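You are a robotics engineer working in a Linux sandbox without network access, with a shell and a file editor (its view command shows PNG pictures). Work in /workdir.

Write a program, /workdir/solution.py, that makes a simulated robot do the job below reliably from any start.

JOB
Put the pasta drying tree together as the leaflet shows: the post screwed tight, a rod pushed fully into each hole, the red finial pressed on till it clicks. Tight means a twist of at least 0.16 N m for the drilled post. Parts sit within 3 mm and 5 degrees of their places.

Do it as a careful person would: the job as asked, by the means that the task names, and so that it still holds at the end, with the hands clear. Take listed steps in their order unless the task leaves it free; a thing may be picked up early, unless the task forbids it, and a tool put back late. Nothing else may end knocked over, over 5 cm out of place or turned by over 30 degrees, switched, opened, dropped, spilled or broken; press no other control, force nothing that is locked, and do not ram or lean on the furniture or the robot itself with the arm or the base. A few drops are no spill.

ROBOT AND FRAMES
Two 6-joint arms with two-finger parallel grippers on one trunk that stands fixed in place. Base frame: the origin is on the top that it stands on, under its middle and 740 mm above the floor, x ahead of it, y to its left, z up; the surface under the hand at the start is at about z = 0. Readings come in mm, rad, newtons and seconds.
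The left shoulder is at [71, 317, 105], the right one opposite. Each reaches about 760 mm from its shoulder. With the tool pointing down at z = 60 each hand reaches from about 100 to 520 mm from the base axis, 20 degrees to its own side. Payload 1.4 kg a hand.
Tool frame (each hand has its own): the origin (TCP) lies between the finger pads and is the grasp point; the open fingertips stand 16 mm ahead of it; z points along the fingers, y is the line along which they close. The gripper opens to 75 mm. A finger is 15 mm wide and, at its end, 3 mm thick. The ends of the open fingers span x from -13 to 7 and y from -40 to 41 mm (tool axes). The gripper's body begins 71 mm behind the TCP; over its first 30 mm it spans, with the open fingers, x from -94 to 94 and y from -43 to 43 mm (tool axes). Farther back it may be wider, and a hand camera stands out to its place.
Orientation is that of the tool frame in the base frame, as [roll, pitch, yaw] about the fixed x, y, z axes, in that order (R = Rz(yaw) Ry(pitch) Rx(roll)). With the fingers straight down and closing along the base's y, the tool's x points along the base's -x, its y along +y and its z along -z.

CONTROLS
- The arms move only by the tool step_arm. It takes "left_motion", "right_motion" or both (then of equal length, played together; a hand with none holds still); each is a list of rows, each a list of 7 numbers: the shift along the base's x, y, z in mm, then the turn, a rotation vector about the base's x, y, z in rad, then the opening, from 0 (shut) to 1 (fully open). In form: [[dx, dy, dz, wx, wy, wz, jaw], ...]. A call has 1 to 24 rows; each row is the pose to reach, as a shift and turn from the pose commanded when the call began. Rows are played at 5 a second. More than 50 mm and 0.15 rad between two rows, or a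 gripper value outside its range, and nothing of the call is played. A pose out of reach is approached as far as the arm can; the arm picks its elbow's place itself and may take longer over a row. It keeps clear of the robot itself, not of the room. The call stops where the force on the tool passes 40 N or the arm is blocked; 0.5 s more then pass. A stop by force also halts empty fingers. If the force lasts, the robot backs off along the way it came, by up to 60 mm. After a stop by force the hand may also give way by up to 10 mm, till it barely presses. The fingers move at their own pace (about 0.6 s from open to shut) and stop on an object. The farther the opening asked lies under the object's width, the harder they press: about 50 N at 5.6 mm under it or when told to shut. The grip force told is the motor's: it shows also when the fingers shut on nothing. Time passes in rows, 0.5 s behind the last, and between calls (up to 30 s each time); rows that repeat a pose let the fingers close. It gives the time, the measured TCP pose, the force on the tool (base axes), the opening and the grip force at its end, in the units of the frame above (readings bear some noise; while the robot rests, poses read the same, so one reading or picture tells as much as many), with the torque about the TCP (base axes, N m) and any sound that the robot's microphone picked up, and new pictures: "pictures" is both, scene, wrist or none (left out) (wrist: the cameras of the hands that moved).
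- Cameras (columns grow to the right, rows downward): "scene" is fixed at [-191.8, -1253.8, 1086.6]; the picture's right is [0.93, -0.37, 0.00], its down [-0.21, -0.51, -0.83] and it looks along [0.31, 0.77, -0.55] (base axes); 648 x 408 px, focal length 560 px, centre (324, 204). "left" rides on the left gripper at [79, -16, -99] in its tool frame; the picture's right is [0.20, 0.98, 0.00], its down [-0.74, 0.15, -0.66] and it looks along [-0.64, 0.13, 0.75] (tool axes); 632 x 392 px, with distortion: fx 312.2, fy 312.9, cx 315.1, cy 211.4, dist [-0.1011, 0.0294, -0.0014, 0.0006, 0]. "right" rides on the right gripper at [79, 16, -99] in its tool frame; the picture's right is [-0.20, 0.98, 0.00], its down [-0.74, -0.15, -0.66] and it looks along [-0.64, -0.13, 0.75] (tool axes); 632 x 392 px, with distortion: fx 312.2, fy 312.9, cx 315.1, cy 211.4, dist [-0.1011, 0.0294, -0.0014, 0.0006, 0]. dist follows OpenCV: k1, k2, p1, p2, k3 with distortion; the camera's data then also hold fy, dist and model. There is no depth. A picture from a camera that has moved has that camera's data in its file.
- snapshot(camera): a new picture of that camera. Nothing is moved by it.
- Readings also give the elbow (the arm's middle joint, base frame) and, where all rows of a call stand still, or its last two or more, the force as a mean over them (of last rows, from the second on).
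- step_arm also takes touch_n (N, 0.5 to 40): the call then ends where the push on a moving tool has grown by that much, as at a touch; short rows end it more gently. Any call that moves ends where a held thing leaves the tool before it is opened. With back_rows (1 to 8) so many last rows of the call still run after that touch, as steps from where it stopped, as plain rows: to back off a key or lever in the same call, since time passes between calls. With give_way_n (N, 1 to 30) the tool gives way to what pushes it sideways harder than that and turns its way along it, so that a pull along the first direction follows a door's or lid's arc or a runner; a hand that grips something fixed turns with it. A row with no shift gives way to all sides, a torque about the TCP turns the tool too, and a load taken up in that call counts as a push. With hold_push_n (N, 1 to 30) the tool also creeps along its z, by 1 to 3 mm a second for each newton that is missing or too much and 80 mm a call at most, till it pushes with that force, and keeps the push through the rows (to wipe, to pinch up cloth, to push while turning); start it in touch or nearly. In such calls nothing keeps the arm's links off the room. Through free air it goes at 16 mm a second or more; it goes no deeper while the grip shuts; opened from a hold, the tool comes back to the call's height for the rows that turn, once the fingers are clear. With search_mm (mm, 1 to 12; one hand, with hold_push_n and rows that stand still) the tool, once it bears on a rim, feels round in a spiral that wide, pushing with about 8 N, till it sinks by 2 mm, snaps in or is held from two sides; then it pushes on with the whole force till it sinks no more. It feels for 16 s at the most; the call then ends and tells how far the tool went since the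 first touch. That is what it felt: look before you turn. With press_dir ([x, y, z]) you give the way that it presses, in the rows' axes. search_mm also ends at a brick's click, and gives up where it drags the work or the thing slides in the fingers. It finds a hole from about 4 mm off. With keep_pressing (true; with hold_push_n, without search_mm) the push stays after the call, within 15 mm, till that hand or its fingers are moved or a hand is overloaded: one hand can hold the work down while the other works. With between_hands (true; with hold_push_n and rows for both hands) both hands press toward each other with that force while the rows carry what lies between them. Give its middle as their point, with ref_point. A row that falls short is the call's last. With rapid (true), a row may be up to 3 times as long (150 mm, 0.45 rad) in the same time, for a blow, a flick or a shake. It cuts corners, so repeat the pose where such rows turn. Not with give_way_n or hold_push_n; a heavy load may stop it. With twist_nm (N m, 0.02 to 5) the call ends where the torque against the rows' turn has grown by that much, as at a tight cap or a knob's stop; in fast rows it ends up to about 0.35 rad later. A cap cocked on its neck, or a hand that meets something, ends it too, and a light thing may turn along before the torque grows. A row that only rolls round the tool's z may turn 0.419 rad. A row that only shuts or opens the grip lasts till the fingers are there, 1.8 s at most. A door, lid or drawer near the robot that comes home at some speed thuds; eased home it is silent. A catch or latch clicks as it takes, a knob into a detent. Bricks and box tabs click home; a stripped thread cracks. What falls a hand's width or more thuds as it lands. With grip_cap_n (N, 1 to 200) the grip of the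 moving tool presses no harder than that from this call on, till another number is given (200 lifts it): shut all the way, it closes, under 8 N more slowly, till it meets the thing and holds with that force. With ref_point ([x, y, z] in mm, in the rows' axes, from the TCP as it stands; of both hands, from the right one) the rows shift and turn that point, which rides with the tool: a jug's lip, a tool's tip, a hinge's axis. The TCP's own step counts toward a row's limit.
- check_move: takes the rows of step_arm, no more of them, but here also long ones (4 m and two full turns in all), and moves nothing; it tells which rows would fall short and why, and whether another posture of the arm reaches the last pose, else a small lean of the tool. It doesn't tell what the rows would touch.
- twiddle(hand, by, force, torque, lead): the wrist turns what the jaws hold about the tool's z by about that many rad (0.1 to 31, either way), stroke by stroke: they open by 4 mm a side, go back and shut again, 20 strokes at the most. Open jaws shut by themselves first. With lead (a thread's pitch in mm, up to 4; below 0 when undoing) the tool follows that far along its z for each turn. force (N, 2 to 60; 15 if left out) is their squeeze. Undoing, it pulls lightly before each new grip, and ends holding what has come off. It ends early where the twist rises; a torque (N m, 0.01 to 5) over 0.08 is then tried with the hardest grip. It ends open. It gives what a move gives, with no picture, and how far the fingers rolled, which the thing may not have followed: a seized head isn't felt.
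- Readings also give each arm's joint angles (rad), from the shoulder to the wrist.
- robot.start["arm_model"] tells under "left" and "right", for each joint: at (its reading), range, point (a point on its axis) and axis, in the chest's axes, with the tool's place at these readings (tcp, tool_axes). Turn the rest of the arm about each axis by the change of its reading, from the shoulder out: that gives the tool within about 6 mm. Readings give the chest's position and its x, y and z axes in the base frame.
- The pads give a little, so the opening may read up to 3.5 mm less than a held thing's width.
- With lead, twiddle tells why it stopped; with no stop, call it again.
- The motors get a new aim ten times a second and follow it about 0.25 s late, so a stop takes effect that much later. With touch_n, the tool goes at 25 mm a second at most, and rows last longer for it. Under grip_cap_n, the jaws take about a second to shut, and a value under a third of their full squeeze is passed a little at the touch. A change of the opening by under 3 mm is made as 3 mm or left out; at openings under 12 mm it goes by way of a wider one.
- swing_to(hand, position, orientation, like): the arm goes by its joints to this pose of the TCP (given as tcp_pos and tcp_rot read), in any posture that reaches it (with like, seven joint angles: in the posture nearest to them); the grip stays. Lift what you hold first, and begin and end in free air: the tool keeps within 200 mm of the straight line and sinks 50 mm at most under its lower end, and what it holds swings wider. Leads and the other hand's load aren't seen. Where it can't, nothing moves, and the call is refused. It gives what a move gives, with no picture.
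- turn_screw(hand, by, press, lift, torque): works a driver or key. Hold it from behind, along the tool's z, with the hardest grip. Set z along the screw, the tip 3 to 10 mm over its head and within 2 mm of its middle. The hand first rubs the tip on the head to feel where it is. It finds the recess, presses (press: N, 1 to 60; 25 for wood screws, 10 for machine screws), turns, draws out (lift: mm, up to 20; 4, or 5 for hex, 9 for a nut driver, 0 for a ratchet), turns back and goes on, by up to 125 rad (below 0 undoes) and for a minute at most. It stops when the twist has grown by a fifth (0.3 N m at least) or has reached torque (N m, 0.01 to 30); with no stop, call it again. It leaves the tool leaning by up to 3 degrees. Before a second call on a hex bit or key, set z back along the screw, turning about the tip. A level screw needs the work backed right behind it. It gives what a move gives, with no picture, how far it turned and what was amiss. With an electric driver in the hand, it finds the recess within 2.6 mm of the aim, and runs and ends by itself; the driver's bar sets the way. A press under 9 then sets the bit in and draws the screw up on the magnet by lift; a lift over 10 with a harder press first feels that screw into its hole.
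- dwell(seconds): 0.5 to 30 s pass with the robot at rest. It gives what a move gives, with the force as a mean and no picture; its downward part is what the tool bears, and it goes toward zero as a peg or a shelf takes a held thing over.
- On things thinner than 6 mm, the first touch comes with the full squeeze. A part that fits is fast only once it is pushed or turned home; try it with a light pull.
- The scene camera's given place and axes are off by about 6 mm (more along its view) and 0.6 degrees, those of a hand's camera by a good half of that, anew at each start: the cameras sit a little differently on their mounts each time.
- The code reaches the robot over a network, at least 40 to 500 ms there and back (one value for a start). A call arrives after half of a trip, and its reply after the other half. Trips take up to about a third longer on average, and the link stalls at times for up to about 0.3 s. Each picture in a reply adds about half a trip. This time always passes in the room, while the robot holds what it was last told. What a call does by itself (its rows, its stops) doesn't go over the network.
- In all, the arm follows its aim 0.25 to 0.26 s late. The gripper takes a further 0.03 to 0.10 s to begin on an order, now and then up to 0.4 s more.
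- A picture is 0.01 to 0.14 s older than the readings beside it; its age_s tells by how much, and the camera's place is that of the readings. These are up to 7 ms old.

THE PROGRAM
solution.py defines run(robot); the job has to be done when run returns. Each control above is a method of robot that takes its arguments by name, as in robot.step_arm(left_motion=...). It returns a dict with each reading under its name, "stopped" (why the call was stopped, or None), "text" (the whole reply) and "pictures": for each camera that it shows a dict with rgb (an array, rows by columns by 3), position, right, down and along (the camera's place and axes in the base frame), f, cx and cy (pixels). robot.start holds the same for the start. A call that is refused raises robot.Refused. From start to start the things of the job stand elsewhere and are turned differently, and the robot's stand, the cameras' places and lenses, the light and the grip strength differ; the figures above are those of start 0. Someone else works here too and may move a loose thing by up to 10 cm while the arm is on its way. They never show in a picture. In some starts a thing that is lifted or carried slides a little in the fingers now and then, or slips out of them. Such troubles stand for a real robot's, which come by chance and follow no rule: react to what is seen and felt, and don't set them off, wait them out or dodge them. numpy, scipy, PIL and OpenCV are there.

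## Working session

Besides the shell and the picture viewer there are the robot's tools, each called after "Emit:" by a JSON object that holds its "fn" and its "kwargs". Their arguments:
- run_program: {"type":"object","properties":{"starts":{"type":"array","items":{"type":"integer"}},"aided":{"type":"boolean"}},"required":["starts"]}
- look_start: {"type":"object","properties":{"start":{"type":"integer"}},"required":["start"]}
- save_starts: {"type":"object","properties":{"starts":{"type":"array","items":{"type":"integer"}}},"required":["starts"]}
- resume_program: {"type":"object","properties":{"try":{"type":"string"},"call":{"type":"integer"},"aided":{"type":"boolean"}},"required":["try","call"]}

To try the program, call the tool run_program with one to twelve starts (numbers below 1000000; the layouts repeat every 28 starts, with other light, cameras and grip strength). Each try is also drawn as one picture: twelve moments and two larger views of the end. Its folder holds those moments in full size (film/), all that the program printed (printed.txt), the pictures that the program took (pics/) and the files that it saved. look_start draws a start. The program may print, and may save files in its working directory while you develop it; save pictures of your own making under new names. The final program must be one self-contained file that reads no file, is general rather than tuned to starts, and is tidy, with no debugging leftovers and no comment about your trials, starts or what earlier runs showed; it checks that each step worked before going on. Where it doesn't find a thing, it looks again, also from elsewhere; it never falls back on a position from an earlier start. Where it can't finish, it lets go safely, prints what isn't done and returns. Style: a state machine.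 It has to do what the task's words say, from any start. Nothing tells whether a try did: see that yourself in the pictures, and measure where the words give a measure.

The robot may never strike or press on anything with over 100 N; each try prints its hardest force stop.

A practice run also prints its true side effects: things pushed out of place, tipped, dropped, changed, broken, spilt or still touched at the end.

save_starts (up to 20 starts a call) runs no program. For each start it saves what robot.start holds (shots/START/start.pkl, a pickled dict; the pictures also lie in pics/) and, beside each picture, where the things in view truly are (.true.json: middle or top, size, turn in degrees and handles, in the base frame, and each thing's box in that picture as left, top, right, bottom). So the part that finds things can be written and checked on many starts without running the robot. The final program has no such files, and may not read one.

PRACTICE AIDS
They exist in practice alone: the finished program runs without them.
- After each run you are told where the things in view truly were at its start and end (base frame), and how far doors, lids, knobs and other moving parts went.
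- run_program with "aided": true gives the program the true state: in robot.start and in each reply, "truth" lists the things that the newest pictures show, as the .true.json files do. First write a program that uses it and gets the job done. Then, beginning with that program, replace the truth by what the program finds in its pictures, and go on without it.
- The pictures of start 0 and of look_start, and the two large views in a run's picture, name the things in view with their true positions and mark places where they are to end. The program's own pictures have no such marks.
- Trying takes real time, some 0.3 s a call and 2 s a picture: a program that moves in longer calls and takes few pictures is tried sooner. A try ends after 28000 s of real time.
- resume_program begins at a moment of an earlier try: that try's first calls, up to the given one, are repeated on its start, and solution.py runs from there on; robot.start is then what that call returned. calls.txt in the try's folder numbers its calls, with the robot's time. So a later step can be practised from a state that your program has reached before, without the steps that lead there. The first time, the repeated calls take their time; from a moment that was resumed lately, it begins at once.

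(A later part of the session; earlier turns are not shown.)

```bash
cd /workdir && cat src/e_vision.py
```

```text
# ----------------------------------------------------------------- the parts
# Each part has its own axes, with z along it. The origin is the middle of the foot's top face,
# the post's threaded end, the middle of a rod and the middle of the finial's ball.

FOOT_RADIUS, FOOT_HEIGHT, FOOT_BEVEL, WASHER_RADIUS, STUD_LENGTH, THREAD_LENGTH = 85.0, 24.0, 5.0, 17.0, 16.0, 5.0
POST_RADIUS, POST_LENGTH, POST_BEVEL, PEG_LENGTH = 21.0, 275.0, 2.0, 12.0
HOLES, HOLE_RADIUS, HOLE_DEPTH, FIRST_HOLE, HOLE_RISE, HOLE_STEP = 9, 6.9, 32.0, 112.0, 18.0, 40 * DEG
ROD_RADIUS, ROD_LENGTH = 6.0, 170.0
FLIP = pose(rot(EY * np.pi))
BALL_RADIUS, BALL_TOP, COLLAR_RADIUS, COLLAR_END, BORE_RADIUS = 17.8, 16.5, 12.0, 18.5, 7.0


def hole_mouth(k):
    return POST_RADIUS * level(k * HOLE_STEP) + EZ * (FIRST_HOLE + k * HOLE_RISE)


def hole_axis(k):
    return level(k * HOLE_STEP)


def hole_frame(k):
    """Axes at a hole's mouth: x across, y up the post and z out of the hole."""
    return pose(np.column_stack([np.cross(EZ, hole_axis(k)), EZ, hole_axis(k)]), hole_mouth(k))


def seated_rod(k, proud=0.0):
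    return hole_frame(k) @ pose(p=EZ * (ROD_LENGTH / 2 - HOLE_DEPTH + proud))


def rod_ends(T):
    return apply(T, [-EZ * ROD_LENGTH / 2, EZ * ROD_LENGTH / 2])


# An outline is an array (n, 3, 3) of points, each with its tangent and its direction out of the material.

def ring(count):
    a = (np.arange(count) + 0.5) * 2 * np.pi / count
    return np.c_[np.cos(a), np.sin(a), np.zeros(count)]


def side_outline(eye, radius, z0, z1, count):
    swing = np.arccos(min(1.0, radius / max(norm(eye[:2]), 1e-6)))
    sides = [level(heading(eye) + s * swing) for s in (-1, 1)]
    return np.array([[radius * out + z * EZ, EZ, out] for out in sides for z in np.linspace(z0, z1, count)])


def rim_outline(eye, radius, z, up, count):
    out = ring(count)
    points = radius * out + z * EZ
    on_edge = (((eye - points) * out).sum(1) > 0) != ((eye[2] - z) * up > 0)
    return np.stack([points, np.cross(EZ, out), out + up * EZ], 1)[on_edge]


def bevel_outline(eye, radius, z, bevel, count):
    out = ring(count)
    upper, lower = (radius - bevel) * out + z * EZ, radius * out + (z - bevel) * EZ
    slope_seen = ((eye - lower) * (out + EZ)).sum(1) > 0
    edges = [(upper, slope_seen != (eye[2] > z)), (lower, slope_seen != (((eye - lower) * out).sum(1) > 0))]
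    return np.vstack([np.stack([points, np.cross(EZ, out), out + EZ], 1)[on_edge] for points, on_edge in edges])


def moved_outline(T, outline):
    return outline @ T[:3, :3].T + np.outer([1, 0, 0], T[:3, 3])


def rod_outline(eye):
    return side_outline(eye, ROD_RADIUS, 4 - ROD_LENGTH / 2, ROD_LENGTH / 2 - 4, 28)


def foot_outline(eye):
    out = ring(32)
    washer = np.stack([WASHER_RADIUS * out, np.cross(EZ, out), -out], 1)[out @ unit(eye * [1, 1, 0]) > -0.9]
    return np.vstack([washer, bevel_outline(eye, FOOT_RADIUS, 0, FOOT_BEVEL, 60)])


def hole_outline(eye, k):
    out = level(k * HOLE_STEP)
    across, circle = np.cross(EZ, out), ring(16)
    aside = HOLE_RADIUS * circle[:, :1]
    radial = np.sqrt(POST_RADIUS ** 2 - aside ** 2)
    points = radial * out + aside * across + (hole_mouth(k)[2] + HOLE_RADIUS * circle[:, 1:2]) * EZ
    facing = (unit(eye - points) * points * [1, 1, 0]).sum(1) > 0.4 * POST_RADIUS
    return np.stack([points, np.roll(points, 1, 0) - np.roll(points, -1, 0), hole_mouth(k) - points], 1)[facing]


def post_outline(eye, holes):
    return np.vstack([side_outline(eye, POST_RADIUS, 5, POST_LENGTH - 5, 40), rim_outline(eye, POST_RADIUS - 0.4, 0.4, -1, 24),
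                      bevel_outline(eye, POST_RADIUS, POST_LENGTH, POST_BEVEL, 24)] + [hole_outline(eye, k) for k in holes])


class Part:
    """A kind of part: its outline, a capsule that fills it, and how it feels in the hand."""

    def __init__(self, name, outline, solid=None, bright=0.0, width=0.0, weight=0.0):
        self.name, self.outline, self.solid, self.bright = name, outline, solid, bright
        self.width, self.weight = width, weight

    def capsules(self, T):
        return [] if self.solid is None else [moved_capsule(T, self.solid)]

    def centred(self, grip):
        """Its pose in tool axes once the pads have shut on it, turned about itself to share the tool's y."""
        z = unit(grip[:3, 2] * [1, self is FINIAL, 1])
        y = unit(across(EY, z))
        return pose(np.column_stack([np.cross(y, z), y, z]), grip[:3, 3] * [1, 0, 1])


def drilled(holes):
    """The post with these holes showing."""
    return Part("post", lambda eye: post_outline(eye, holes), capsule(EZ * 10, EZ * 267, POST_RADIUS), 0.0, 41.3, 1.8)


def ball_outline(eye):
    distance = max(norm(eye), BALL_RADIUS + 1)
    out = ring(36) @ frame_along(eye).T
    points = BALL_RADIUS * (out * np.sqrt(1 - (BALL_RADIUS / distance) ** 2) + unit(eye) * BALL_RADIUS / distance)
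    return np.stack([points, np.cross(eye, out), out], 1)


def beside_ball(eye, points):
    """How far outside the ball's outline points appear."""
    return norm(np.cross(unit(points - eye), eye), axis=-1) - BALL_RADIUS


def finial_outline(eye):
    ball, out = ball_outline(eye), ring(24)
    collar = rim_outline(eye, COLLAR_RADIUS, -COLLAR_END, -1, 48)
    bore = np.stack([BORE_RADIUS * out - COLLAR_END * EZ, np.cross(EZ, out), -out], 1)
    return np.vstack([ball[abs(ball[:, 0, 2] - 3) < 12], collar[beside_ball(eye, collar[:, 0]) > 0.4],
                      bore[unit(eye - bore[:, 0])[:, 2] < -0.3]])


FOOT = Part("foot", foot_outline)
POST, BARE_POST = drilled(()), drilled(range(HOLES))
POST_SIDES = Part("post", lambda eye: side_outline(eye, POST_RADIUS, 20, POST_LENGTH - 20, 40), POST.solid)
ROD = Part("rod", rod_outline, capsule(-EZ * 81, EZ * 81, ROD_RADIUS + 0.5), 1.0, 10.8, 0.12)
ROD_SIDES = Part("rod", lambda eye: side_outline(eye, ROD_RADIUS, -60, 60, 16), ROD.solid, 1.0)
BALL = Part("finial", ball_outline)
FINIAL = Part("finial", finial_outline, capsule(np.zeros(3), -3 * EZ, BALL_RADIUS), 0.0, 34.5, 0.2)


# ---------------------------------------------------- fitting parts to edges

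CLEAR_EDGE = 0.5


def tint(colour):
    """Log ratios of green to red and blue to green, which shading changes little."""
    return np.diff(np.log(colour + 8), axis=-1)


def common_shift(score, steps, normal, span):
    """The offsets that one shift of the whole outline gives, where the most edges lie under it."""
    wide = ndimage.uniform_filter1d(ndimage.maximum_filter1d(np.minimum(score, 0.3), 3 + 2 * int(span / 8), 1), 3, 1)
    axis = np.arange(-np.floor(span), span + 0.01)
    shifts = np.stack(np.meshgrid(axis, axis), -1).reshape(-1, 2)
    shifts = shifts[norm(shifts, axis=1) <= span]
    offsets = shifts @ normal.T
    index = np.clip(np.round(2 * (offsets - steps[0])).astype(int), 0, len(steps) - 1)
    total = wide[np.arange(len(normal)), index].sum(1) * (1 - 0.15 * (shifts ** 2).sum(1) / span ** 2)
    return offsets[total.argmax()]


def edge_offsets(view, outline, reach, bright, screens):
    """Looks across an outline for the true edge.

    Returns the points seen, their normals in the picture, the offsets in pixels and how distinct each edge is."""
    points = outline[:, 0]
    uv = view.project(points)
    normal = unit(view.project(points + 0.1 * unit(outline[:, 1])) - uv)[:, ::-1] * [1, -1]
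    normal *= np.sign(((view.project(points + 0.1 * unit(outline[:, 2])) - uv) * normal).sum(1))[:, None]
    seen = view.sees(uv) & view.sees(uv + 3 * normal) & view.sees(uv - 3 * normal) & ~hidden(view.eye, points, screens)
    points, uv, normal = points[seen], uv[seen], normal[seen]
    if len(points) < 6:
        return points[:0], normal[:0], np.zeros(0), np.zeros(0)
    scale = view.f[0] / np.maximum((points - view.eye) @ view.camera[:3, 2], 30)
    span = np.clip(reach * scale, 1.5, 36)[:, None]
    steps = np.arange(-np.ceil(span.max()) - 3, np.ceil(span.max()) + 3.1, 0.5)
    line = uv[:, None] + steps[:, None] * normal[:, None]
    profile = sum(view.sample(line + s * (normal[:, None, ::-1] * [1, -1])) for s in (-1, 0, 1)) / 3
    inside = np.median(tint(view.sample(uv - normal * np.maximum(2.5, 4 * scale)[:, None])), 0)
    alike = np.exp(-((tint(profile) - inside) ** 2).sum(-1) / (2 * (0.1 + 0.2 * abs(inside[0])) ** 2))
    light = np.log(profile[..., :2].sum(-1) + 30)
    inner, outer = slice(0, -10), slice(10, None)
    jump = norm(profile[:, 3:-7] - profile[:, 7:-3], axis=-1) / np.sqrt(profile.mean((1, 2))[:, None] + 20) / 10
    fitting = 0.1 + 0.1 * alike[:, inner] + np.maximum(alike[:, inner] - alike[:, outer], 0)
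    fitting += bright * np.clip(light[:, inner] - light[:, outer], 0, 0.5) * (0.5 + 0.5 * alike[:, inner])
    steps, row = steps[5:-5], np.arange(len(points))
    sharp = np.maximum(jump - 0.7 * ndimage.median_filter(jump, (1, 21), mode="nearest"), 0) if len(steps) > 21 else jump
    score = np.sqrt(sharp) * fitting * view.sees(line[:, outer]) * view.sees(line[:, inner])
    centre = 0.0
    if np.median(span) > 5:
        centre, span = common_shift(score, steps, normal, np.median(span))[:, None], 1.5 + span / 4
    score = score * np.exp(-0.5 * ((steps - centre) / span) ** 2) * (abs(steps - centre) <= span)
    best = score.argmax(1)
    distinct = np.clip(score[row, best] / 0.15, 0, 1)
    near = np.clip(best[:, None] + np.arange(-2, 3), 1, len(steps) - 2)
    best = near[row, jump[row[:, None], near].argmax(1)]
    a, b, c = (jump[row, best + i] for i in (-1, 0, 1))
    return points, normal, steps[best] + 0.5 * np.clip((c - a) / np.maximum(2 * (2 * b - a - c), 1e-6), -1, 1), distinct


def end_offsets(view, T, reach, screens):
    """Follows a rod towards its upper end, up to the first clear edge across it. Returns what edge_offsets does."""
    eye, axis = apply(inv(T), view.eye) - EZ * ROD_LENGTH / 2, T[:3, 2]
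    out = np.array([level(heading(eye) + a) for a in np.linspace(-0.7, 0.7, 9)])
    arcs = apply(T, (ROD_RADIUS - 0.3) * np.array([out, -out[::-1] if eye[2] > 0 else out]) + (ROD_LENGTH / 2 - 0.3) * EZ)
    arcs = arcs[:, view.sees(view.project(arcs[1])) & ~hidden(view.eye, arcs[1] - 3 * axis, screens)]
    points, uv = arcs[1], view.project(arcs)
    if len(points) < 5 or norm(unit(eye)[:2]) < 0.25:
        return points[:0], uv[0, :0], np.zeros(0), np.zeros(0)
    normal = unit(view.project(arcs + axis) - uv)
    span = max(3.0, reach * view.f[0] / max((points[0] - view.eye) @ view.camera[:3, 2], 30))
    steps = np.arange(-np.ceil(span) - 8, span + 4, 0.5)
    lines = uv[:, :, None] + steps[:, None] * normal[:, :, None]
    shown = ndimage.minimum_filter1d(view.sees(lines), 9, 2)
    slope = ndimage.gaussian_filter(np.sqrt(view.sample(lines) + 5), (0, 0.7, 1.8, 0), order=(0, 0, 1, 0), mode="nearest")
    near, far = (np.sqrt(norm(slope, axis=-1)) * shown).sum(1) / np.maximum(shown.sum(1), 5)
    clear = np.minimum([near, far], 0.8 * CLEAR_EDGE + 0.2 * np.array([near, far]))
    score = [0.3, 0.7] @ clear - 0.9 * np.r_[np.full(7, np.inf), np.maximum.accumulate(clear[0])[:-7]] - 0.06 * (steps / span) ** 2
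    score[(far < ndimage.maximum_filter1d(far, 9)) | (abs(steps) > span)] = -1
    best = score[1:-1].argmax() + 1
    a, b, c = far[best - 1:best + 2]
    offset = steps[best] + 0.5 * np.clip((c - a) / max(2 * (2 * b - a - c), 1e-6), -1, 1)
    return points, normal[1], np.full(len(points), offset), np.full(len(points), np.clip(score[best] / 0.1, 0, 2))


class Body:
    """Something whose pose is to be fitted: a part, or a hand with its views.

    spread is how far off T may be, or how far it may have slipped on its carrier: shifts and turns about
    a point, in its own axes. A pinched rod's sides lie where the holding hand's camera expects them.
    After the fit, share and count tell how many of its edge points agree."""

    def __init__(self, part, T, spread, about=(0, 0, 0), views=(), carrier=None, pinched=False):
        self.part, self.T, self.about, self.pinched = part, T, np.asarray(about, float), pinched
        self.spread = np.maximum(np.broadcast_to(spread, 6), 1e-5)
        self.views = [copy.copy(view) for view in views]
        self.moved_by = [self] + (carrier.moved_by if carrier else [])
        self.share, self.count = 0.0, 0

    def plain(self, share=0.6, count=20):
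        return self.share > share and self.count >= count

    def motion(self, points):
        """How points that ride on it move with each of its six freedoms: an array (n, 6, 3)."""
        axes = np.broadcast_to(self.T[:3, :3].T, (len(points), 3, 3))
        return np.concatenate([axes, np.cross(axes, (points - apply(self.T, self.about))[:, None])], 1)


def relative_motion(bodies, part, base, points):
    return np.concatenate([((b in part.moved_by) - (b in base.moved_by)) * b.motion(points) for b in bodies], 1)


def edge_equations(bodies, reach, end_reach):
    """For each edge point: offset, weight, scale, noise, body, outline and how the offset follows each freedom."""
    found = []
    for (i, body), base in itertools.product(enumerate(bodies), bodies):
        for view in base.views if body.part else ():
            screens = view.screens + [c for b in bodies if b.part and b is not body for c in b.part.capsules(b.T)]
            outline = moved_outline(body.T, body.part.outline(apply(inv(body.T), view.eye)))
            pinched = body.pinched and norm(view.eye - apply(body.T, body.about)) < 150
            pieces = [edge_offsets(view, outline, min(reach, 1.5) if pinched else reach, body.part.bright * (not pinched), screens)]
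            if body.part is ROD and end_reach:
                pieces += [end_offsets(view.unmasked() if pinched else view, T, end_reach, screens) for T in (body.T, body.T @ FLIP)]
            for points, normal, offset, distinct in (piece for piece in pieces if len(piece[0])):
                slope = ((view.project(points[:, None] + 0.05 * np.eye(3)) - view.project(points)[:, None]) *
                         normal[:, None]).sum(-1) / 0.05
                rows = np.einsum("nij,nj->ni", relative_motion(bodies, body, base, points), slope)
                scale = norm(slope, axis=1)
                found.append(np.c_[offset, distinct, scale, np.hypot(0.6, view.doubt * scale),
                                   np.tile([i, len(found)], (len(rows), 1)), rows])
    return found


def fit_together(bodies, reaches):
    """Moves the bodies until their outlines lie on the edges in the views.

    Blur and shading swell or shrink an outline a little, so each has that freedom too."""
    spread = np.concatenate([b.spread for b in bodies])
    x = np.zeros(len(spread))
    for reach in reaches:
        found = edge_equations(bodies, reach, min(reaches[0], 2.5 * reach) * (reach < reaches[0]))
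        if not found:
            break
        table, swell = np.vstack(found), np.zeros(len(found))
        offset, weight, scale, noise, owner, outline = table[:, :6].T
        J = np.c_[table[:, 6:], outline[:, None] == np.arange(len(found))]
        prior, dx = np.diag(np.r_[spread, swell + 0.6] ** -2), np.zeros(J.shape[1])
< truncated lines 292-328 >
...lip((x - a) / (b - a), 0, 1)


def stained(colour):
    """How much a colour looks like the orange wood of the foot and the post."""
    t = tint(colour)
    return ramp(t[..., 0], -0.33, -0.45) * ramp(t[..., 1] - 0.15 * t[..., 0], 0.0, -0.08)


def red(colour):
    t = tint(colour)
    return ramp(t[..., 0], -0.45, -0.7) * ramp(t[..., 1] - 0.7 * t[..., 0], 0.14, 0.26)


def vote(views, points, measure, least=1.0):
    """The mean of a measure of colour over the views that see each point."""
    total, count = np.zeros(points.shape[:-1]), np.zeros(points.shape[:-1])
    for view in views:
        uv = view.project(points)
        seen = view.sees(uv)
        total += seen * measure(view.sample(uv))
        count += seen
    return total / np.maximum(count, least)


def table_grid(step, z, middle=(420, 0), half=(400, 860)):
    x, y = np.meshgrid(*(m + np.arange(-h, h + 0.1, step) for m, h in zip(middle, half)), indexing="ij")
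    return np.stack([x, y, np.full(x.shape, float(z))], -1)


def disc(radius):
    a = np.arange(-int(radius), int(radius) + 1)
    mask = (np.hypot(a, a[:, None]) <= radius).astype(float)
    return mask / mask.sum()


def peaks(score, size, floor, most):
    found = np.argwhere((score == ndimage.maximum_filter(score, size)) & (score > floor))
    return [tuple(i) for i in sorted(found, key=lambda i: -score[tuple(i)])[:most]]


def find_foot(views):
    grid = table_grid(5, FOOT_HEIGHT)
    wood = vote(views, grid, stained, min(2, len(views)))
    score = 2 * cv2.filter2D(wood, -1, disc(17)) - 1.3 * cv2.filter2D(wood, -1, disc(24))
    fits = [fit(views, FOOT, pose(p=grid[i]), [20, 20, 6, 0.015, 0.015, 0], (16, 10, 5, 3, 2))
            for i in peaks(score, 21, 0.25, 4)]
    return max((f for f in fits if f.share > 0.45 and f.count > 25), key=lambda f: f.count * f.share, default=None)


def foot_grain(view, T, screens):
    """The fine pattern of the foot's top face, by radius and degree; 0 where it is hidden."""
    points = T[:3, 3] + np.multiply.outer(np.arange(30, 76), ring(360))
    uv = view.project(points)
    seen = view.sees(uv) & ~hidden(view.eye, points, view.screens + screens) & (stained(view.sample(uv)) > 0.1)
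    light = np.log(view.sample(uv).sum(-1) + 30)
    fine, coarse = (ndimage.gaussian_filter(light, size, mode=("nearest", "wrap")) for size in (1, 3))
    return np.clip(fine - coarse, -0.03, 0.03) * ndimage.minimum_filter(seen, 13, mode=("nearest", "wrap"))


def grain_turn(before, after):
    """How far the foot has turned clockwise between two pictures of its grain."""
    turns = np.arange(-20, 150)
    pairs = ((before, np.roll(after, turn, 1)) for turn in turns)
    alike = [(a * b).sum() / np.sqrt((a[b != 0] ** 2).sum() * (b[a != 0] ** 2).sum() + 0.01) for a, b in pairs]
    #: max(alike) < 0.6 and say('  grain', turns[np.argmax(alike)], max(alike), alike[20], (before != 0).mean())
    return turns[np.argmax(alike)] * DEG


def hole_contrast(views, T, turns, holes):
    """For each turn of the post about its axis, how well dark spots lie where its holes would be."""
    around = np.add.outer(turns, np.array(holes) * HOLE_STEP)[..., None] + np.array([0, 0.15, -0.15, 0, 0, 0, 0])
    z = (FIRST_HOLE + np.array(holes) * HOLE_RISE)[:, None] + np.array([0, 0, 0, 3, -3, 12, -12])
    out = np.stack([np.cos(around), np.sin(around), 0 * around], -1)
    points = apply(T, POST_RADIUS * out + z[..., None] * EZ)
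    total = np.zeros(len(turns))
    for view in views:
        uv = view.project(points)
        light = np.log(view.sample(uv)[..., 0] + 8)
        facing = ramp((unit(view.eye - points[:, :, 0]) * (out[:, :, 0] @ T[:3, :3].T)).sum(-1), 0.3, 0.6)
        dark = np.clip(light[..., 5:].min(-1) - light[..., :5].mean(-1), 0, 0.8) - 0.15
        total += (dark * facing * view.sees(uv).all(-1) * ~hidden(view.eye, points[:, :, 0], view.screens)).sum(1)
    return total


def with_holes(views, T, filled=0, swing=np.pi):
    """The post turned about its axis so that its holes and rods lie where the views show them, and how well they do."""
    turns = np.arange(-swing, swing, 1.2 * DEG if filled else 3 * DEG)
    contrast = hole_contrast(views, T, turns, range(filled, HOLES))
    for k in range(filled):
        ways = np.array([level(turn + k * HOLE_STEP) for turn in turns]) @ T[:3, :3].T
        total, count = rod_contrast(views, apply(T, hole_mouth(k)[2] * EZ) + np.multiply.outer(np.arange(30, 155, 12), ways), ways)
        contrast += (total - 0.02 * count).sum(0) / 2
    return contrast.max(), T @ pose(rot(EZ * turns[(contrast - 0.1 * abs(turns) / swing).argmax()]))


def bar(length, width, a):
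    r = np.arange(-34, 35)
    along, across = r[:, None] * np.cos(a) + r * np.sin(a), r * np.cos(a) - r[:, None] * np.sin(a)
    mask = ramp(abs(along), length / 2 + 0.5, length / 2 - 0.5) * ramp(abs(across), width / 2 + 0.5, width / 2 - 0.5)
    return mask / mask.sum()


def find_lying_post(views):
    grid, turns = table_grid(5, 30), np.arange(0, 180, 4) * DEG
    wood = vote(views, grid, stained, min(2, len(views)))
    score = np.array([cv2.filter2D(wood, -1, 1.6 * (bar(55, 8, a) - bar(61, 20, a))) for a in turns])
    middle, fits = EZ * POST_LENGTH / 2, []
    for i in peaks(score.max(0), 21, 0.2, 4):
        T = pose(frame_along(level(turns[score[(slice(None), *i)].argmax()])), grid[i]) @ pose(p=-middle)
        spread = [15, 15, 20, 0.08, 0.08, 0.2]
        rough = fit(views, POST_SIDES, T, spread, (14, 8, 4), about=middle)
        if rough.share > 0.3:
            ways = [rough.T @ turned(pose(p=EZ * slide), rot(EX * flip), middle)
                    for flip in (0, np.pi) for slide in range(-24, 25, 4)]
            contrast, T = max((with_holes(views, way) for way in ways), key=lambda found: found[0])
            if contrast > 0.6:
                fits.append(fit(views, BARE_POST, T, spread, (4, 3, 2), about=middle))
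    return max((f for f in fits if f.share > 0.4 and f.count > 30), key=lambda f: f.count * f.share, default=None)


def paleness(colour):
    light = np.log(colour + 15)
    return light[..., 1] + 0.3 * (light[..., 0] - light[..., 2])


def rod_streaks(view):
    """Pale streaks of a rod's size in one view, as pairs of ends at a middling height."""
    step, height = 2.5, 18.0
    reach = min(400.0, 2.2 * (view.eye[2] - height))
    grid = table_grid(step, height, view.eye[:2], (reach, reach))
    uv = view.project(grid)
    seen = view.sees(uv) & (norm(grid[..., :2] - view.eye[:2], axis=-1) < reach)
    flat = np.dstack([cv2.GaussianBlur(paleness(view.sample(uv)), (0, 0), 0.7), seen]).astype(np.float32)
    size, turns, scores = flat.shape[0], np.arange(0, 180, 4), []
    for a in turns:
        M = cv2.getRotationMatrix2D(((size - 1) / 2, (size - 1) / 2), float(-a), 1)
        pale, known = cv2.split(cv2.warpAffine(flat, M, (size, size)))
        flanks = [np.minimum(np.roll(pale, 4 * s, 1), np.roll(pale, 6 * s, 1)) for s in (-1, 1)]
        ridge = np.clip(pale - np.maximum(*flanks), -0.1, 0.3) * known * np.roll(known, 6, 1) * np.roll(known, -6, 1)
        scores.append(cv2.warpAffine(cv2.blur(ridge, (3, 56)), M, (size, size), flags=cv2.WARP_INVERSE_MAP | cv2.INTER_LINEAR))
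    scores = np.array(scores)
    best = scores.max(0)
    return [(best[i], grid[i] + np.outer([-60, 60], level(turns[scores[(slice(None), *i)].argmax()] * DEG)))
            for i in peaks(best, 11, 0.07, 14)]


def rod_contrast(views, points, way):
    """How much paler than both its flanks a rod through these points would be, and the views that tell."""
    total, count = np.zeros(points.shape[:-1]), np.zeros(points.shape[:-1])
    for view in views:
        aside = unit(np.cross(way, view.eye - points))
        uv = view.project(points + np.multiply.outer([-9.5, -2.5, 2.5, 9.5], aside))
        pale, seen = paleness(view.sample(uv)), view.sees(uv).all(0)
        total += seen * np.clip(pale[1:3].mean(0) - np.maximum(pale[0], pale[3]), -0.1, 0.3)
        count += seen
    return total, count


def nearest_views(views, points, most):
    scores = [v.sees(v.project(points)).mean() * unit(v.eye - points.mean(0))[2] ** 2 / norm(v.eye - points.mean(0))
              for v in views]
    return [views[i] for i in np.argsort(scores)[::-1][:most] if scores[i] > 0]


def rod_from_streak(view, ends, views):
    views = nearest_views(views, np.linspace(*ends, 7), 8)
    heights = np.array([(a, b) for a in range(2, 45, 3) for b in range(2, 45, 3) if abs(a - b) < 28], float)
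    options = view.eye + (ends - view.eye) * ((heights - view.eye[2]) / (ends[:, 2] - view.eye[2]))[..., None]
    ways = unit(options[:, 1] - options[:, 0])
    total, _ = rod_contrast(views, np.linspace(options[:, 0], options[:, 1], 14), ways)
    best = (total.sum(0) - 0.002 * (abs(heights - 18).sum(1) + abs(heights[:, 0] - heights[:, 1]))).argmax()
    T = pose(frame_along(ways[best]), options[best].mean(0))
    spread = [8, 8, 15, 0.1, 0.1, 0]
    rough = fit(views, ROD_SIDES, T, spread, (5, 3))
    if rough.share < 0.3:
        return None
    slides = np.arange(-200, 201, 2.5)
    total, count = rod_contrast(views, apply(rough.T, np.outer(slides, EZ)), rough.T[:3, 2])
    gain = ndimage.uniform_filter1d((total - 0.07 * count) / np.maximum(count, 1), 68, mode="constant")
    found = fit(views, ROD, rough.T @ pose(p=EZ * slides[gain.argmax()]), spread, (5, 3, 2))
    axis = np.linspace(*rod_ends(found.T), 20)
    green, blue = (np.median(vote(views, axis, lambda c, i=i: tint(c)[..., i])) for i in (0, 1))
    beech = -0.42 < green < 0.05 and -0.65 < blue < -0.06
    return found if beech and gain.max() > 0.02 and found.share > 0.5 and found.count > 25 and -6 < axis[:, 2].min() < 45 else None


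def same_rod(A, B):
    return np.median(norm(apply(inv(A), np.linspace(*rod_ends(B), 9))[:, :2], axis=1)) < 9 and abs(apply(inv(A), B[:3, 3])[2]) < 150


def find_rods(views, most=40):
    streaks = sorted(((score, i, ends) for i, v in enumerate(views) for score, ends in rod_streaks(v)), key=lambda s: -s[0])
    found = []
    for _, i, ends in streaks:
        line = np.linspace(ends.mean(0), ends.mean(0) + unit(views[i].eye - ends.mean(0)) * 90, 30) - \
            unit(views[i].eye - ends.mean(0)) * 35
        if found and capsule_gaps(line, [capsule(*rod_ends(f.T), 0) for f in found]).min() < 9:
            continue
        rod = rod_from_streak(views[i], ends, views)
        if rod is not None:
            twins = [f for f in found if same_rod(f.T, rod.T)]
            found = [f for f in found if f not in twins] + [max(twins + [rod], key=lambda f: f.count * f.share)]
        most -= 1
        if not most:
            break
    return found


def find_ball(views):
    """The finial as a red ball that lies on the table or on a board."""
    guesses = []
    for view in views:
        mask = cv2.morphologyEx((red(cv2.blur(view.colour, (3, 3))) > 0.5).astype(np.uint8), cv2.MORPH_OPEN, np.ones((3, 3)))
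        for blob in cv2.findContours(mask, cv2.RETR_EXTERNAL, cv2.CHAIN_APPROX_NONE)[0]:
            if len(blob) > 20:
                middle = view.on_plane(np.array(cv2.minEnclosingCircle(blob)[0]), 22)
                size = norm(np.cross(view.rays(blob[:, 0]), middle - view.eye), axis=1)
                if 13 < size.max() < 28 and norm(middle[:2]) < 1100:
                    guesses.append((size.std() + norm(middle - view.eye) / 100, middle))
    fits, tried = [], []
    for _, middle in sorted(guesses, key=lambda g: g[0]):
        if len(tried) < 12 and all(norm(middle - other) > 10 for other in tried):
            tried.append(middle)
            near = nearest_views(views, middle + 18 * ring(6), 8)
            ball = fit(near, BALL, pose(p=middle), [20, 20, 8, 0, 0, 0], (10, 6, 3, 2))
            centre = ball.T[:3, 3]
            rings = [(v, centre + np.multiply.outer([10, 27], ring(16) @ frame_along(v.eye - centre).T)) for v in near]
            counts = sum(v.sees(v.project(p)).sum(1) for v, p in rings) + np.full(2, 1e-6)
            within, beyond = sum(vote([v], p, red).sum(1) for v, p in rings) / counts
            if within - beyond > 0.55 and ball.share > 0.45 and ball.count > 14 and 5 < centre[2] < 60:
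                fits.append(ball)
    return max(fits, key=lambda f: f.count * f.share, default=None)


def with_collar(views, centre):
    """The finial round a ball's middle, turned so that its collar and bore lie where the views show them."""
    ways = unit([way for way in itertools.product(range(-7, 8), repeat=3) if max(map(abs, way)) == 7])
    axes, score = np.array([frame_along(way) for way in ways]), 1.5 * (abs(ways[:, 2]) == 1)
    face, bore = ((radius * ring(16) - COLLAR_END * EZ) @ axes.transpose(0, 2, 1) for radius in (9.5, 4))
    for view in views:
        sight = unit(view.eye - centre)
        out = ring(48) @ frame_along(sight).T
        spokes = view.project(centre + np.multiply.outer([15.5, 18.8, 24], out))
        inside, edge, outside = -tint(view.sample(spokes))[..., 0]
        contrast = np.median(inside) - outside
        filled = (np.clip((edge - outside) / np.maximum(contrast, 0.3), 0, 1) - 0.45) * (contrast > 0.3)
        rays = 18.8 * out + np.multiply.outer(np.arange(-11, 12), sight)[:, None]
        down = -rays @ ways.T
        collar = (down > 0) & (down < COLLAR_END + 0.4) & ((rays ** 2).sum(-1, keepdims=True) - down ** 2 < COLLAR_RADIUS ** 2)
        score += (filled * view.sees(spokes).all(0)) @ collar.any(0)
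        on_face, on_bore = view.project(centre + face), view.project(centre + bore)
        dark = np.log((np.quantile(view.sample(on_face)[..., 0], 0.25, 1) + 8) / (view.sample(on_bore)[..., 0].mean(1) + 8))
        score += 10 * (np.clip(dark, 0, 0.5) - 0.15) * view.sees(on_bore).all(1) * (ways @ sight < -0.45)
    return fit(views, FINIAL, pose(axes[score.argmax()], centre), [2, 2, 2, 0.1, 0.1, 0], (2, 1.5, 1))


def upright(views):
    """The direction that the room's upright edges share, which is close to the arms' own z."""
    planes, lengths = [], []
    for view in views:
        lines = cv2.createLineSegmentDetector().detect(cv2.cvtColor(view.rgb, cv2.COLOR_RGB2GRAY))[0]
        lines = np.zeros((0, 2, 2)) if lines is None else lines.reshape(-1, 2, 2).astype(float)
        lines = lines[(norm(lines[:, 0] - lines[:, 1], axis=1) > 30) & view.sees(lines).all(1)]
        if len(lines):
            rays = view.rays(lines)
            planes.append(unit(np.cross(rays[:, 0], rays[:, 1])))
            lengths.append(norm(lines[:, 0] - lines[:, 1], axis=1))
    lean = np.zeros(2)
    if planes:
        planes, lengths = np.vstack(planes), np.concatenate(lengths)
        for tolerance in (0.02, 0.012, 0.008, 0.005, 0.004, 0.004):
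            w = np.minimum(lengths / 80, 1) ** 2 / (1 + (planes @ np.r_[lean, 1] / tolerance) ** 2) ** 2
            lean = -np.linalg.solve(planes[:, :2].T @ (w[:, None] * planes[:, :2]) + 0.3 * np.eye(2),
                                    planes[:, :2].T @ (w * planes[:, 2]))
    return unit(np.r_[lean, 1])
```

```bash
cd /workdir && sed -n '/^def fit_together/,/^def stained/p' src/e_vision.py; grep -n "def finger_hulls" -A22 src/*.py; cat dev/job.py; cat dev/off.py; cat build.py
```

```text
def fit_together(bodies, reaches):
    """Moves the bodies until their outlines lie on the edges in the views.

    Blur and shading swell or shrink an outline a little, so each has that freedom too."""
    spread = np.concatenate([b.spread for b in bodies])
    x = np.zeros(len(spread))
    for reach in reaches:
        found = edge_equations(bodies, reach, min(reaches[0], 2.5 * reach) * (reach < reaches[0]))
        if not found:
            break
        table, swell = np.vstack(found), np.zeros(len(found))
        offset, weight, scale, noise, owner, outline = table[:, :6].T
        J = np.c_[table[:, 6:], outline[:, None] == np.arange(len(found))]
        prior, dx = np.diag(np.r_[spread, swell + 0.6] ** -2), np.zeros(J.shape[1])
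        for wide in (reach, reach / 2, reach / 4, reach / 8, 0, 0):
            miss = (offset - J @ dx) / np.hypot(noise, wide * scale)
            w = weight / noise ** 2 / (1 + (miss / 1.5) ** 2) ** 2 / 4
            dx = np.linalg.solve(J.T @ (w[:, None] * J) + prior, J.T @ (w * offset) - prior @ np.r_[x, swell])
        x += dx[:len(x)]
        moves = {b: b.T @ shifted(turned(np.eye(4), rot(d[3:]), b.about), d[:3]) @ inv(b.T)
                 for b, d in zip(bodies, dx[:len(x)].reshape(-1, 6))}
        for i, body in enumerate(bodies):
            agree = ((abs(miss) < 2) & (weight > 0.3))[owner == i]
            body.count, body.share = int(agree.sum()), agree.sum() / max(len(agree), 1)
            for mover in body.moved_by:
                body.T = moves[mover] @ body.T
                for view in body.views:
                    view.place(moves[mover] @ view.camera)


def trusted(*views):
    return Body(None, np.eye(4), 0, views=views)


def loose(view):
    """A view as a body, free to move as far as two readings of an arm's pose can disagree."""
    body = Body(None, view.camera, [2.5, 2.5, 2.5, 0.01, 0.01, 0.01], views=[view])
    body.views[0].doubt = 0.15
    return body


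def fit(views, part, T, spread, reaches=(6, 4, 2, 1.5), about=(0, 0, 0)):
    body = Body(part, T, spread, about)
    fit_together([body, trusted(*views)], reaches)
    return body


# ------------------------------------------------- finding parts on the table

def ramp(x, a, b):
    return np.clip((x - a) / (b - a), 0, 1)


def stained(colour):
src/b_model.py:61:def finger_hulls(width):
src/b_model.py-62-    return [(FINGER_HULL + [0, width / 2, 0]) * [1, s, 1] for s in (-1, 1)] + [RAIL_HULL]
src/b_model.py-63-
src/b_model.py-64-
src/b_model.py-65-class View:
src/b_model.py-66-    """A picture together with the pose of its camera."""
src/b_model.py-67-
src/b_model.py-68-    def __init__(self, picture, camera):
src/b_model.py-69-        self.rgb = np.ascontiguousarray(picture["rgb"])
src/b_model.py-70-        self.colour = self.rgb.astype(np.float32)
src/b_model.py-71-        self.dist = np.array(picture.get("dist", np.zeros(5)), float)
src/b_model.py-72-        scale = 1.003 if "dist" in picture else 1.0
src/b_model.py-73-        self.f = np.array([picture["f"], picture.get("fy", picture["f"])]) * scale
src/b_model.py-74-        self.centre = np.array([picture["cx"], picture["cy"]]) - 0.5
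src/b_model.py-75-        self.clear = np.ones(self.rgb.shape[:2], np.uint8)
src/b_model.py-76-        self.screens, self.doubt = [], 0.5
src/b_model.py-77-        self.place(camera)
src/b_model.py-78-
src/b_model.py-79-    def place(self, camera):
src/b_model.py-80-        self.camera, self.eye = camera, camera[:3, 3]
src/b_model.py-81-
src/b_model.py-82-    def project(self, points):
src/b_model.py-83-        """Pixels of points; those out of the field of view land far outside the picture."""

LOG = []; SKIP_RODS = 0; STOP = None; FIRST = None
def _tracer(J):
    """Logs chosen locals whenever chosen lines have run."""
    import sys, linecache
def _wrap(cls, name, after):
    f = getattr(cls, name)
    def g(s, *a, **k):
        r = f(s, *a, **k); after(s, r, *a, **k); return r
    setattr(cls, name, g)
def _n(rig): return rig.robot.first + len(rig.robot.log) - 1
_fit = fit_together; FITS = []; _J = []
def fit_together(bodies, reaches):
    import sys
    caller = sys._getframe(1); who = caller.f_code.co_name
    if who == 'fit': caller = caller.f_back; who = caller.f_code.co_name
    if who in ('find_foot', 'find_lying_post', 'rod_from_streak', 'find_ball', '<listcomp>'): return _fit(bodies, reaches)
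    T0 = [b.T for b in bodies]; pre = [(b.part and b.part.name, b.T, b.spread, b.about, [(v.tag, v.camera, v.doubt) for v in b.views], [bodies.index(m) for m in b.moved_by]) for b in bodies]
    _fit(bodies, reaches)
    FITS.append(dict(n=_n(_J[0].rig), who=who, pre=pre, filled=_J[0].filled, reaches=reaches, T=[b.T for b in bodies], q=[(b.share, b.count) for b in bodies],
                     pics=[(v.tag, [v.project(moved_outline(b.T, b.part.outline(apply(inv(b.T), v.eye)))[:, 0]).astype(np.float32) for b in bodies if b.part]) for c in bodies for v in c.views]))
    if V > 2 or min([b.share for b in bodies if b.part][:1]) < .75: say('   fit', _n(_J[0].rig), who, *['%s %.2f/%d %s' % (b.part.name, b.share, b.count, apply(b.T, b.about) - apply(T, b.about)) for b, T in zip(bodies, T0) if b.part][:2])
_look = Rig.look; VIEWS = {}
def _look2(s, hand, margin=3):
    v = _look(s, hand, margin); v.tag = len(s.robot.log) - 1; o = s.arms[OTHER[hand]]; VIEWS[v.tag] = (hand, s.arms[hand].pose, s.arms[hand].width, v.camera, o.q, o.width); return v
Rig.look = _look2
_wrap(Rig, 'creep', lambda s, r, hand, T, out, point: V > 2 and say('   creep', _n(s), apply(s.arms[hand].pose, point) - apply(T, point)))
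_wrap(TreeWork, 'stroke', lambda s, r, hand, plan, *a, **k: V > 1 + (not s.tight) and say('  stroke', _n(s.rig), hand, np.r_[plan[0], plan[1]] * [1 / DEG, 1, 1 / DEG, 1]))
_wrap(Hands, 'close_on', lambda s, r, hand, part, T, g: V > 2 and say('   closed', _n(s.rig), hand, part.name, s.arms[hand].width, (inv(T) @ s.arms[hand].pose)[:3, 3]))
def last_true(J, *names):
    r = next((r for k, _, r in J.rig.robot.log[::-1] if k == 'snapshot'), {})
    return [(t['name'][-4:], t['centre'], t.get('yaw'), t.get('tilt')) for t in r.get('truth', []) if any(n in t['name'] for n in names) and 'board' not in t['name']]
def experiment(robot, J):
    if J is None: J = Job(robot); J.state = 'survey'
    _J.append(J); J.state = FIRST or J.state
    try:
        for i in range(600):
            if J.state is None or (STOP and i and STOP(J)): break
            t = time.process_time(); name = J.state
            nxt = J.step(getattr(J, name)) if hasattr(J, 'step') else getattr(J, name)()
            J.state = nxt and nxt.__name__
            if SKIP_RODS and J.state == 'turn_tree': J.state = 'press_finial' if J.crowned else 'pass_finial' if J.carrier(FINIAL) else 'fetch_finial'
            keep('cp_%d_%s' % (_n(J.rig), J.state), J); say('>', name, _n(J.rig), 't%d' % J.rig.reply['time'], 'r%d' % (time.time() - robot.t0))
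    finally:
        pickle.dump((FITS, VIEWS), open('fits.pkl', 'wb'))
V = 2
import sys,glob,pickle,time,os
sys.path.insert(0,'/workdir')
exec(compile(''.join(open(f).read() for f in sorted(glob.glob('/workdir/src/[a-z]_*.py'))),'/workdir/dev/all.py','exec'))
open('/workdir/dev/all.py','w').write(''.join(open(f).read() for f in sorted(glob.glob('/workdir/src/[a-z]_*.py'))))
from mont import mont
np.set_printoptions(precision=1,suppress=True,linewidth=170)
def load_log(run,rgb=True):
    L=pickle.load(open(f'/workdir/runs/{run}/log.pkl','rb'))
    for c in('left','right','scene') if rgb else ():
        P=[r['pictures'][c] for _,_,r in L if c in r['pictures']];F=sorted(glob.glob(f'/workdir/runs/{run}/pics/*_{c}.png'),key=lambda f:int(os.path.basename(f).split('_')[0]))
        if len(P)!=len(F):print('pics mismatch',c,len(P),len(F))
        for p,f in zip(P[::-1],F[::-1]):p['rgb']=cv2.imread(f)[...,::-1]
    return L
class Replay:
    Refused=RuntimeError
    def __init__(s,L):s.L=L;s.i=0;s.start=L[0][2]
    def __getattr__(s,k):
        def f(**a):
            s.i+=1;assert s.L[s.i][0]==k,(s.i,k,s.L[s.i][0]);return s.L[s.i][2]
        return f
def truth(L,upto=None):
    T={}
    for _,_,r in L[:upto]:
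        for t in r.get('truth',[]):T[(t['name'],tuple(t.get('centre',[0])))]=t
    return list(T.values())
def show(v,pts=(),scale=1,crop=None,flip=True):
    im=cv2.resize(v.rgb[...,::-1],None,fx=scale,fy=scale,interpolation=cv2.INTER_CUBIC)
    for P,col in zip(pts,[(0,255,0),(255,0,255),(255,255,0),(0,255,255),(255,0,0)]*20):
        P=np.asarray(P);U=v.project(P) if P.shape[-1]==3 else P
        for u in U.reshape(-1,2):cv2.circle(im,tuple(np.round(((u+.5)*scale-.5)*16).astype(int)),12,col,-1,cv2.LINE_AA,4)
    if crop is not None:
        c,w=crop;u=(v.project(c)*scale).astype(int);im=cv2.getRectSubPix(im,(w,w),(float(u[0]),float(u[1])))
    return np.ascontiguousarray(im[::-1,::-1]) if flip else im
def surveyed(run):
    f=f'/workdir/dev/cache_{run}.pkl';L=load_log(run)
    rig=Rig(Replay(L));shots=survey(rig);views=[s[3] for s in shots]
    if not os.path.exists(f):
        D=calibrate({h:a.model for h,a in rig.arms.items()},shots)[1];pickle.dump(([v.camera for v in views],D),open(f,'wb'))
    C,D=pickle.load(open(f,'rb'))
    for v,c in zip(views,C):v.place(c)
    return L,views,D
def align(A,B):
    A,B=np.array(A),np.array(B);R=Rotation.align_vectors(B-B.mean(0),A-A.mean(0))[0].as_matrix();return pose(R,B.mean(0)-R@A.mean(0))
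exec(open('/workdir/dev/rec.py').read())
def kept(run,name):return thaw(open(glob.glob(f'/workdir/runs/{run}/*{name}.frz')[0],'rb').read())
def trace(run,h,a,b,cmd=None):
    L=load_log(run,False);C=pose_read(h,L[0][2]) if cmd is None else cmd
    for i,(n,A,r) in enumerate(L[:b+1]):
        if n!='step_arm':continue
        if h+'_motion' in A:m=np.array(A[h+'_motion'][-1]);C=pose(rot(m[3:6])@C[:3,:3],C[:3,3]+m[:3])
        if i>=a:
            q=joints_read(h,r);tau=jacobian(h,q).T@np.r_[np.array(r[h+'_force'])/1000,r[h+'_ft_torque']]
            print(i,len(A.get(h+'_motion',[])),'q',(q*1000).round().astype(int),'lag',((ik(h,C)-q)*1000).round().astype(int),'tau/K',(-tau/STIFFNESS*1000).round().astype(int),r[h+'_grip_width'],extra(r))
def refine_dims(sets,outline,names,about=(0,0,0),bright=0.,spread=[2,2,2,.01,.01,.02],rounds=4):
    G=globals();items=[[v,T] for V,T in sets for v in V]
    for it in range(rounds):
        H=np.diag([1/(0.1 if 'STEP' in n or 'TILT' in n else 3.)**2 for n in names]);g=np.zeros(len(names));res=[]
        for v,T0 in items:
            v.doubt=0;f=fit([v],outline,T0,spread,(3,1.5,1),bright,about);T=f.T
            if f.count<20:continue
            P=lambda:moved_outline(T,outline(apply(inv(T),v.eye)));O=P();pts,nrm,off,w=edge_offsets(v,O,1.5,bright);i=cdist(pts,O[:,0]).argmin(1)
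            cols=[]
            for n in names:
                G[n]+=1e-5;cols.append(((v.project(P()[i,0])-v.project(pts))*nrm).sum(1)/1e-5);G[n]-=1e-5
            s=((v.project(pts[:,None]+.05*T[:3,:3].T)-v.project(pts)[:,None])*nrm[:,None]).sum(-1)/.05;B=np.c_[s,np.cross(apply(inv(T),pts)-about,s)];A=np.array(cols).T
            w=w/(1+(off/.7)**2)**2/.5**2;Hb=np.linalg.inv(B.T@(w[:,None]*B)+np.diag(np.array(spread)**-2.));C=A.T@(w[:,None]*B)
            H+=A.T@(w[:,None]*A)-C@Hb@C.T;g+=A.T@(w*off)-C@Hb@(B.T@(w*off))*0;res+=list(abs(off))
        d=np.linalg.solve(H,g)
        for n,x in zip(names,d):G[n]+=0.7*x
    print('res',np.median(res),{n:(round(G[n]/(DEG if 'STEP' in n or 'TILT' in n else 1),2).item(),round(s,3).item()) for n,s in zip(names,np.sqrt(np.diag(np.linalg.inv(H))))})
class Fits:
    def __init__(s,run):s.L=load_log(run);s.F,s.VW=pickle.load(open(f'/workdir/runs/{run}/fits.pkl','rb'))
    def view(s,tag,camera=None,doubt=.5):
        h,P,w,C,oq,ow=s.VW[tag];v=View(s.L[tag][2]['pictures'][h],C);v.tag=tag
        for hull in finger_hulls(w):v.hide(apply(P,hull),3)
        c,r=arm_spheres(OTHER[h],oq,ow);v.screens=list(np.c_[c[0],c[0],r]);v.doubt=doubt;v.place(C if camera is None else camera);return v
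    def bodies(s,f):
        B=[]
        for name,T,sp,ab,vs,mv in f['pre']:
            B.append(Body({'rod':ROD,'foot':FOOT,'finial':FINIAL,'post':drilled(range(f['filled'],HOLES)),None:None}[name],T,sp,ab,[s.view(*v) for v in vs]))
        for b,p in zip(B,f['pre']):b.moved_by=[B[i] for i in p[5]]
        return B
    def true(s,tag,name):return [t for t in s.L[tag][2].get('truth',[]) if name in t['name'] and 'board' not in t['name']]
def draw(B,scale=1,crop=None):
    return [show(v,[moved_outline(b.T,b.part.outline(apply(inv(b.T),v.eye)))[:,0] for b in B if b.part],scale,crop,False) for c in B for v in c.views]
"""build.py experiment.py [checkpoint.frz] [guard seconds] [NAME=value ...]: dev build of solution.py. '#: code' lines in src are dev-only."""
import sys,glob,base64,os,re
parts=''.join(open(f).read() for f in sorted(glob.glob('src/[a-z]_*.py')))
if sys.argv[1]=='final':
    s=re.sub(r'(?m)^ *#: .*\n','',parts);compile(s,'solution.py','exec');open('solution.py','w').write(s);sys.exit()
parts=re.sub(r'(?m)^( *)#: ',r'\1',parts)
cp=next((a for a in sys.argv[2:] if a.endswith('.frz')),None);sec=next((int(a) for a in sys.argv[2:] if a.isdigit()),900)
s=parts+open('dev/guard.py').read()+open('dev/rec.py').read()+open(sys.argv[1]).read()+''.join(a+'\n' for a in sys.argv[2:] if '=' in a)
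s+=f'''
STATE={base64.b64encode(open(cp,'rb').read()) if cp else None!r}
def run(robot):
    _guard({sec});robot=Rec(robot);robot.first={int(os.path.basename(cp).split('_')[1]) if cp else 0}
    try: experiment(robot, thaw(base64.b64decode(STATE),robot) if STATE else None)
    except BaseException as e: say('EXC',robot.first+len(robot.log)-1,repr(e),[(f.name,f.lineno) for f in traceback.extract_tb(e.__traceback__)][1:])
    finally: robot.save()
'''
compile(s,'solution.py','exec');open('solution.py','w').write(s)
```

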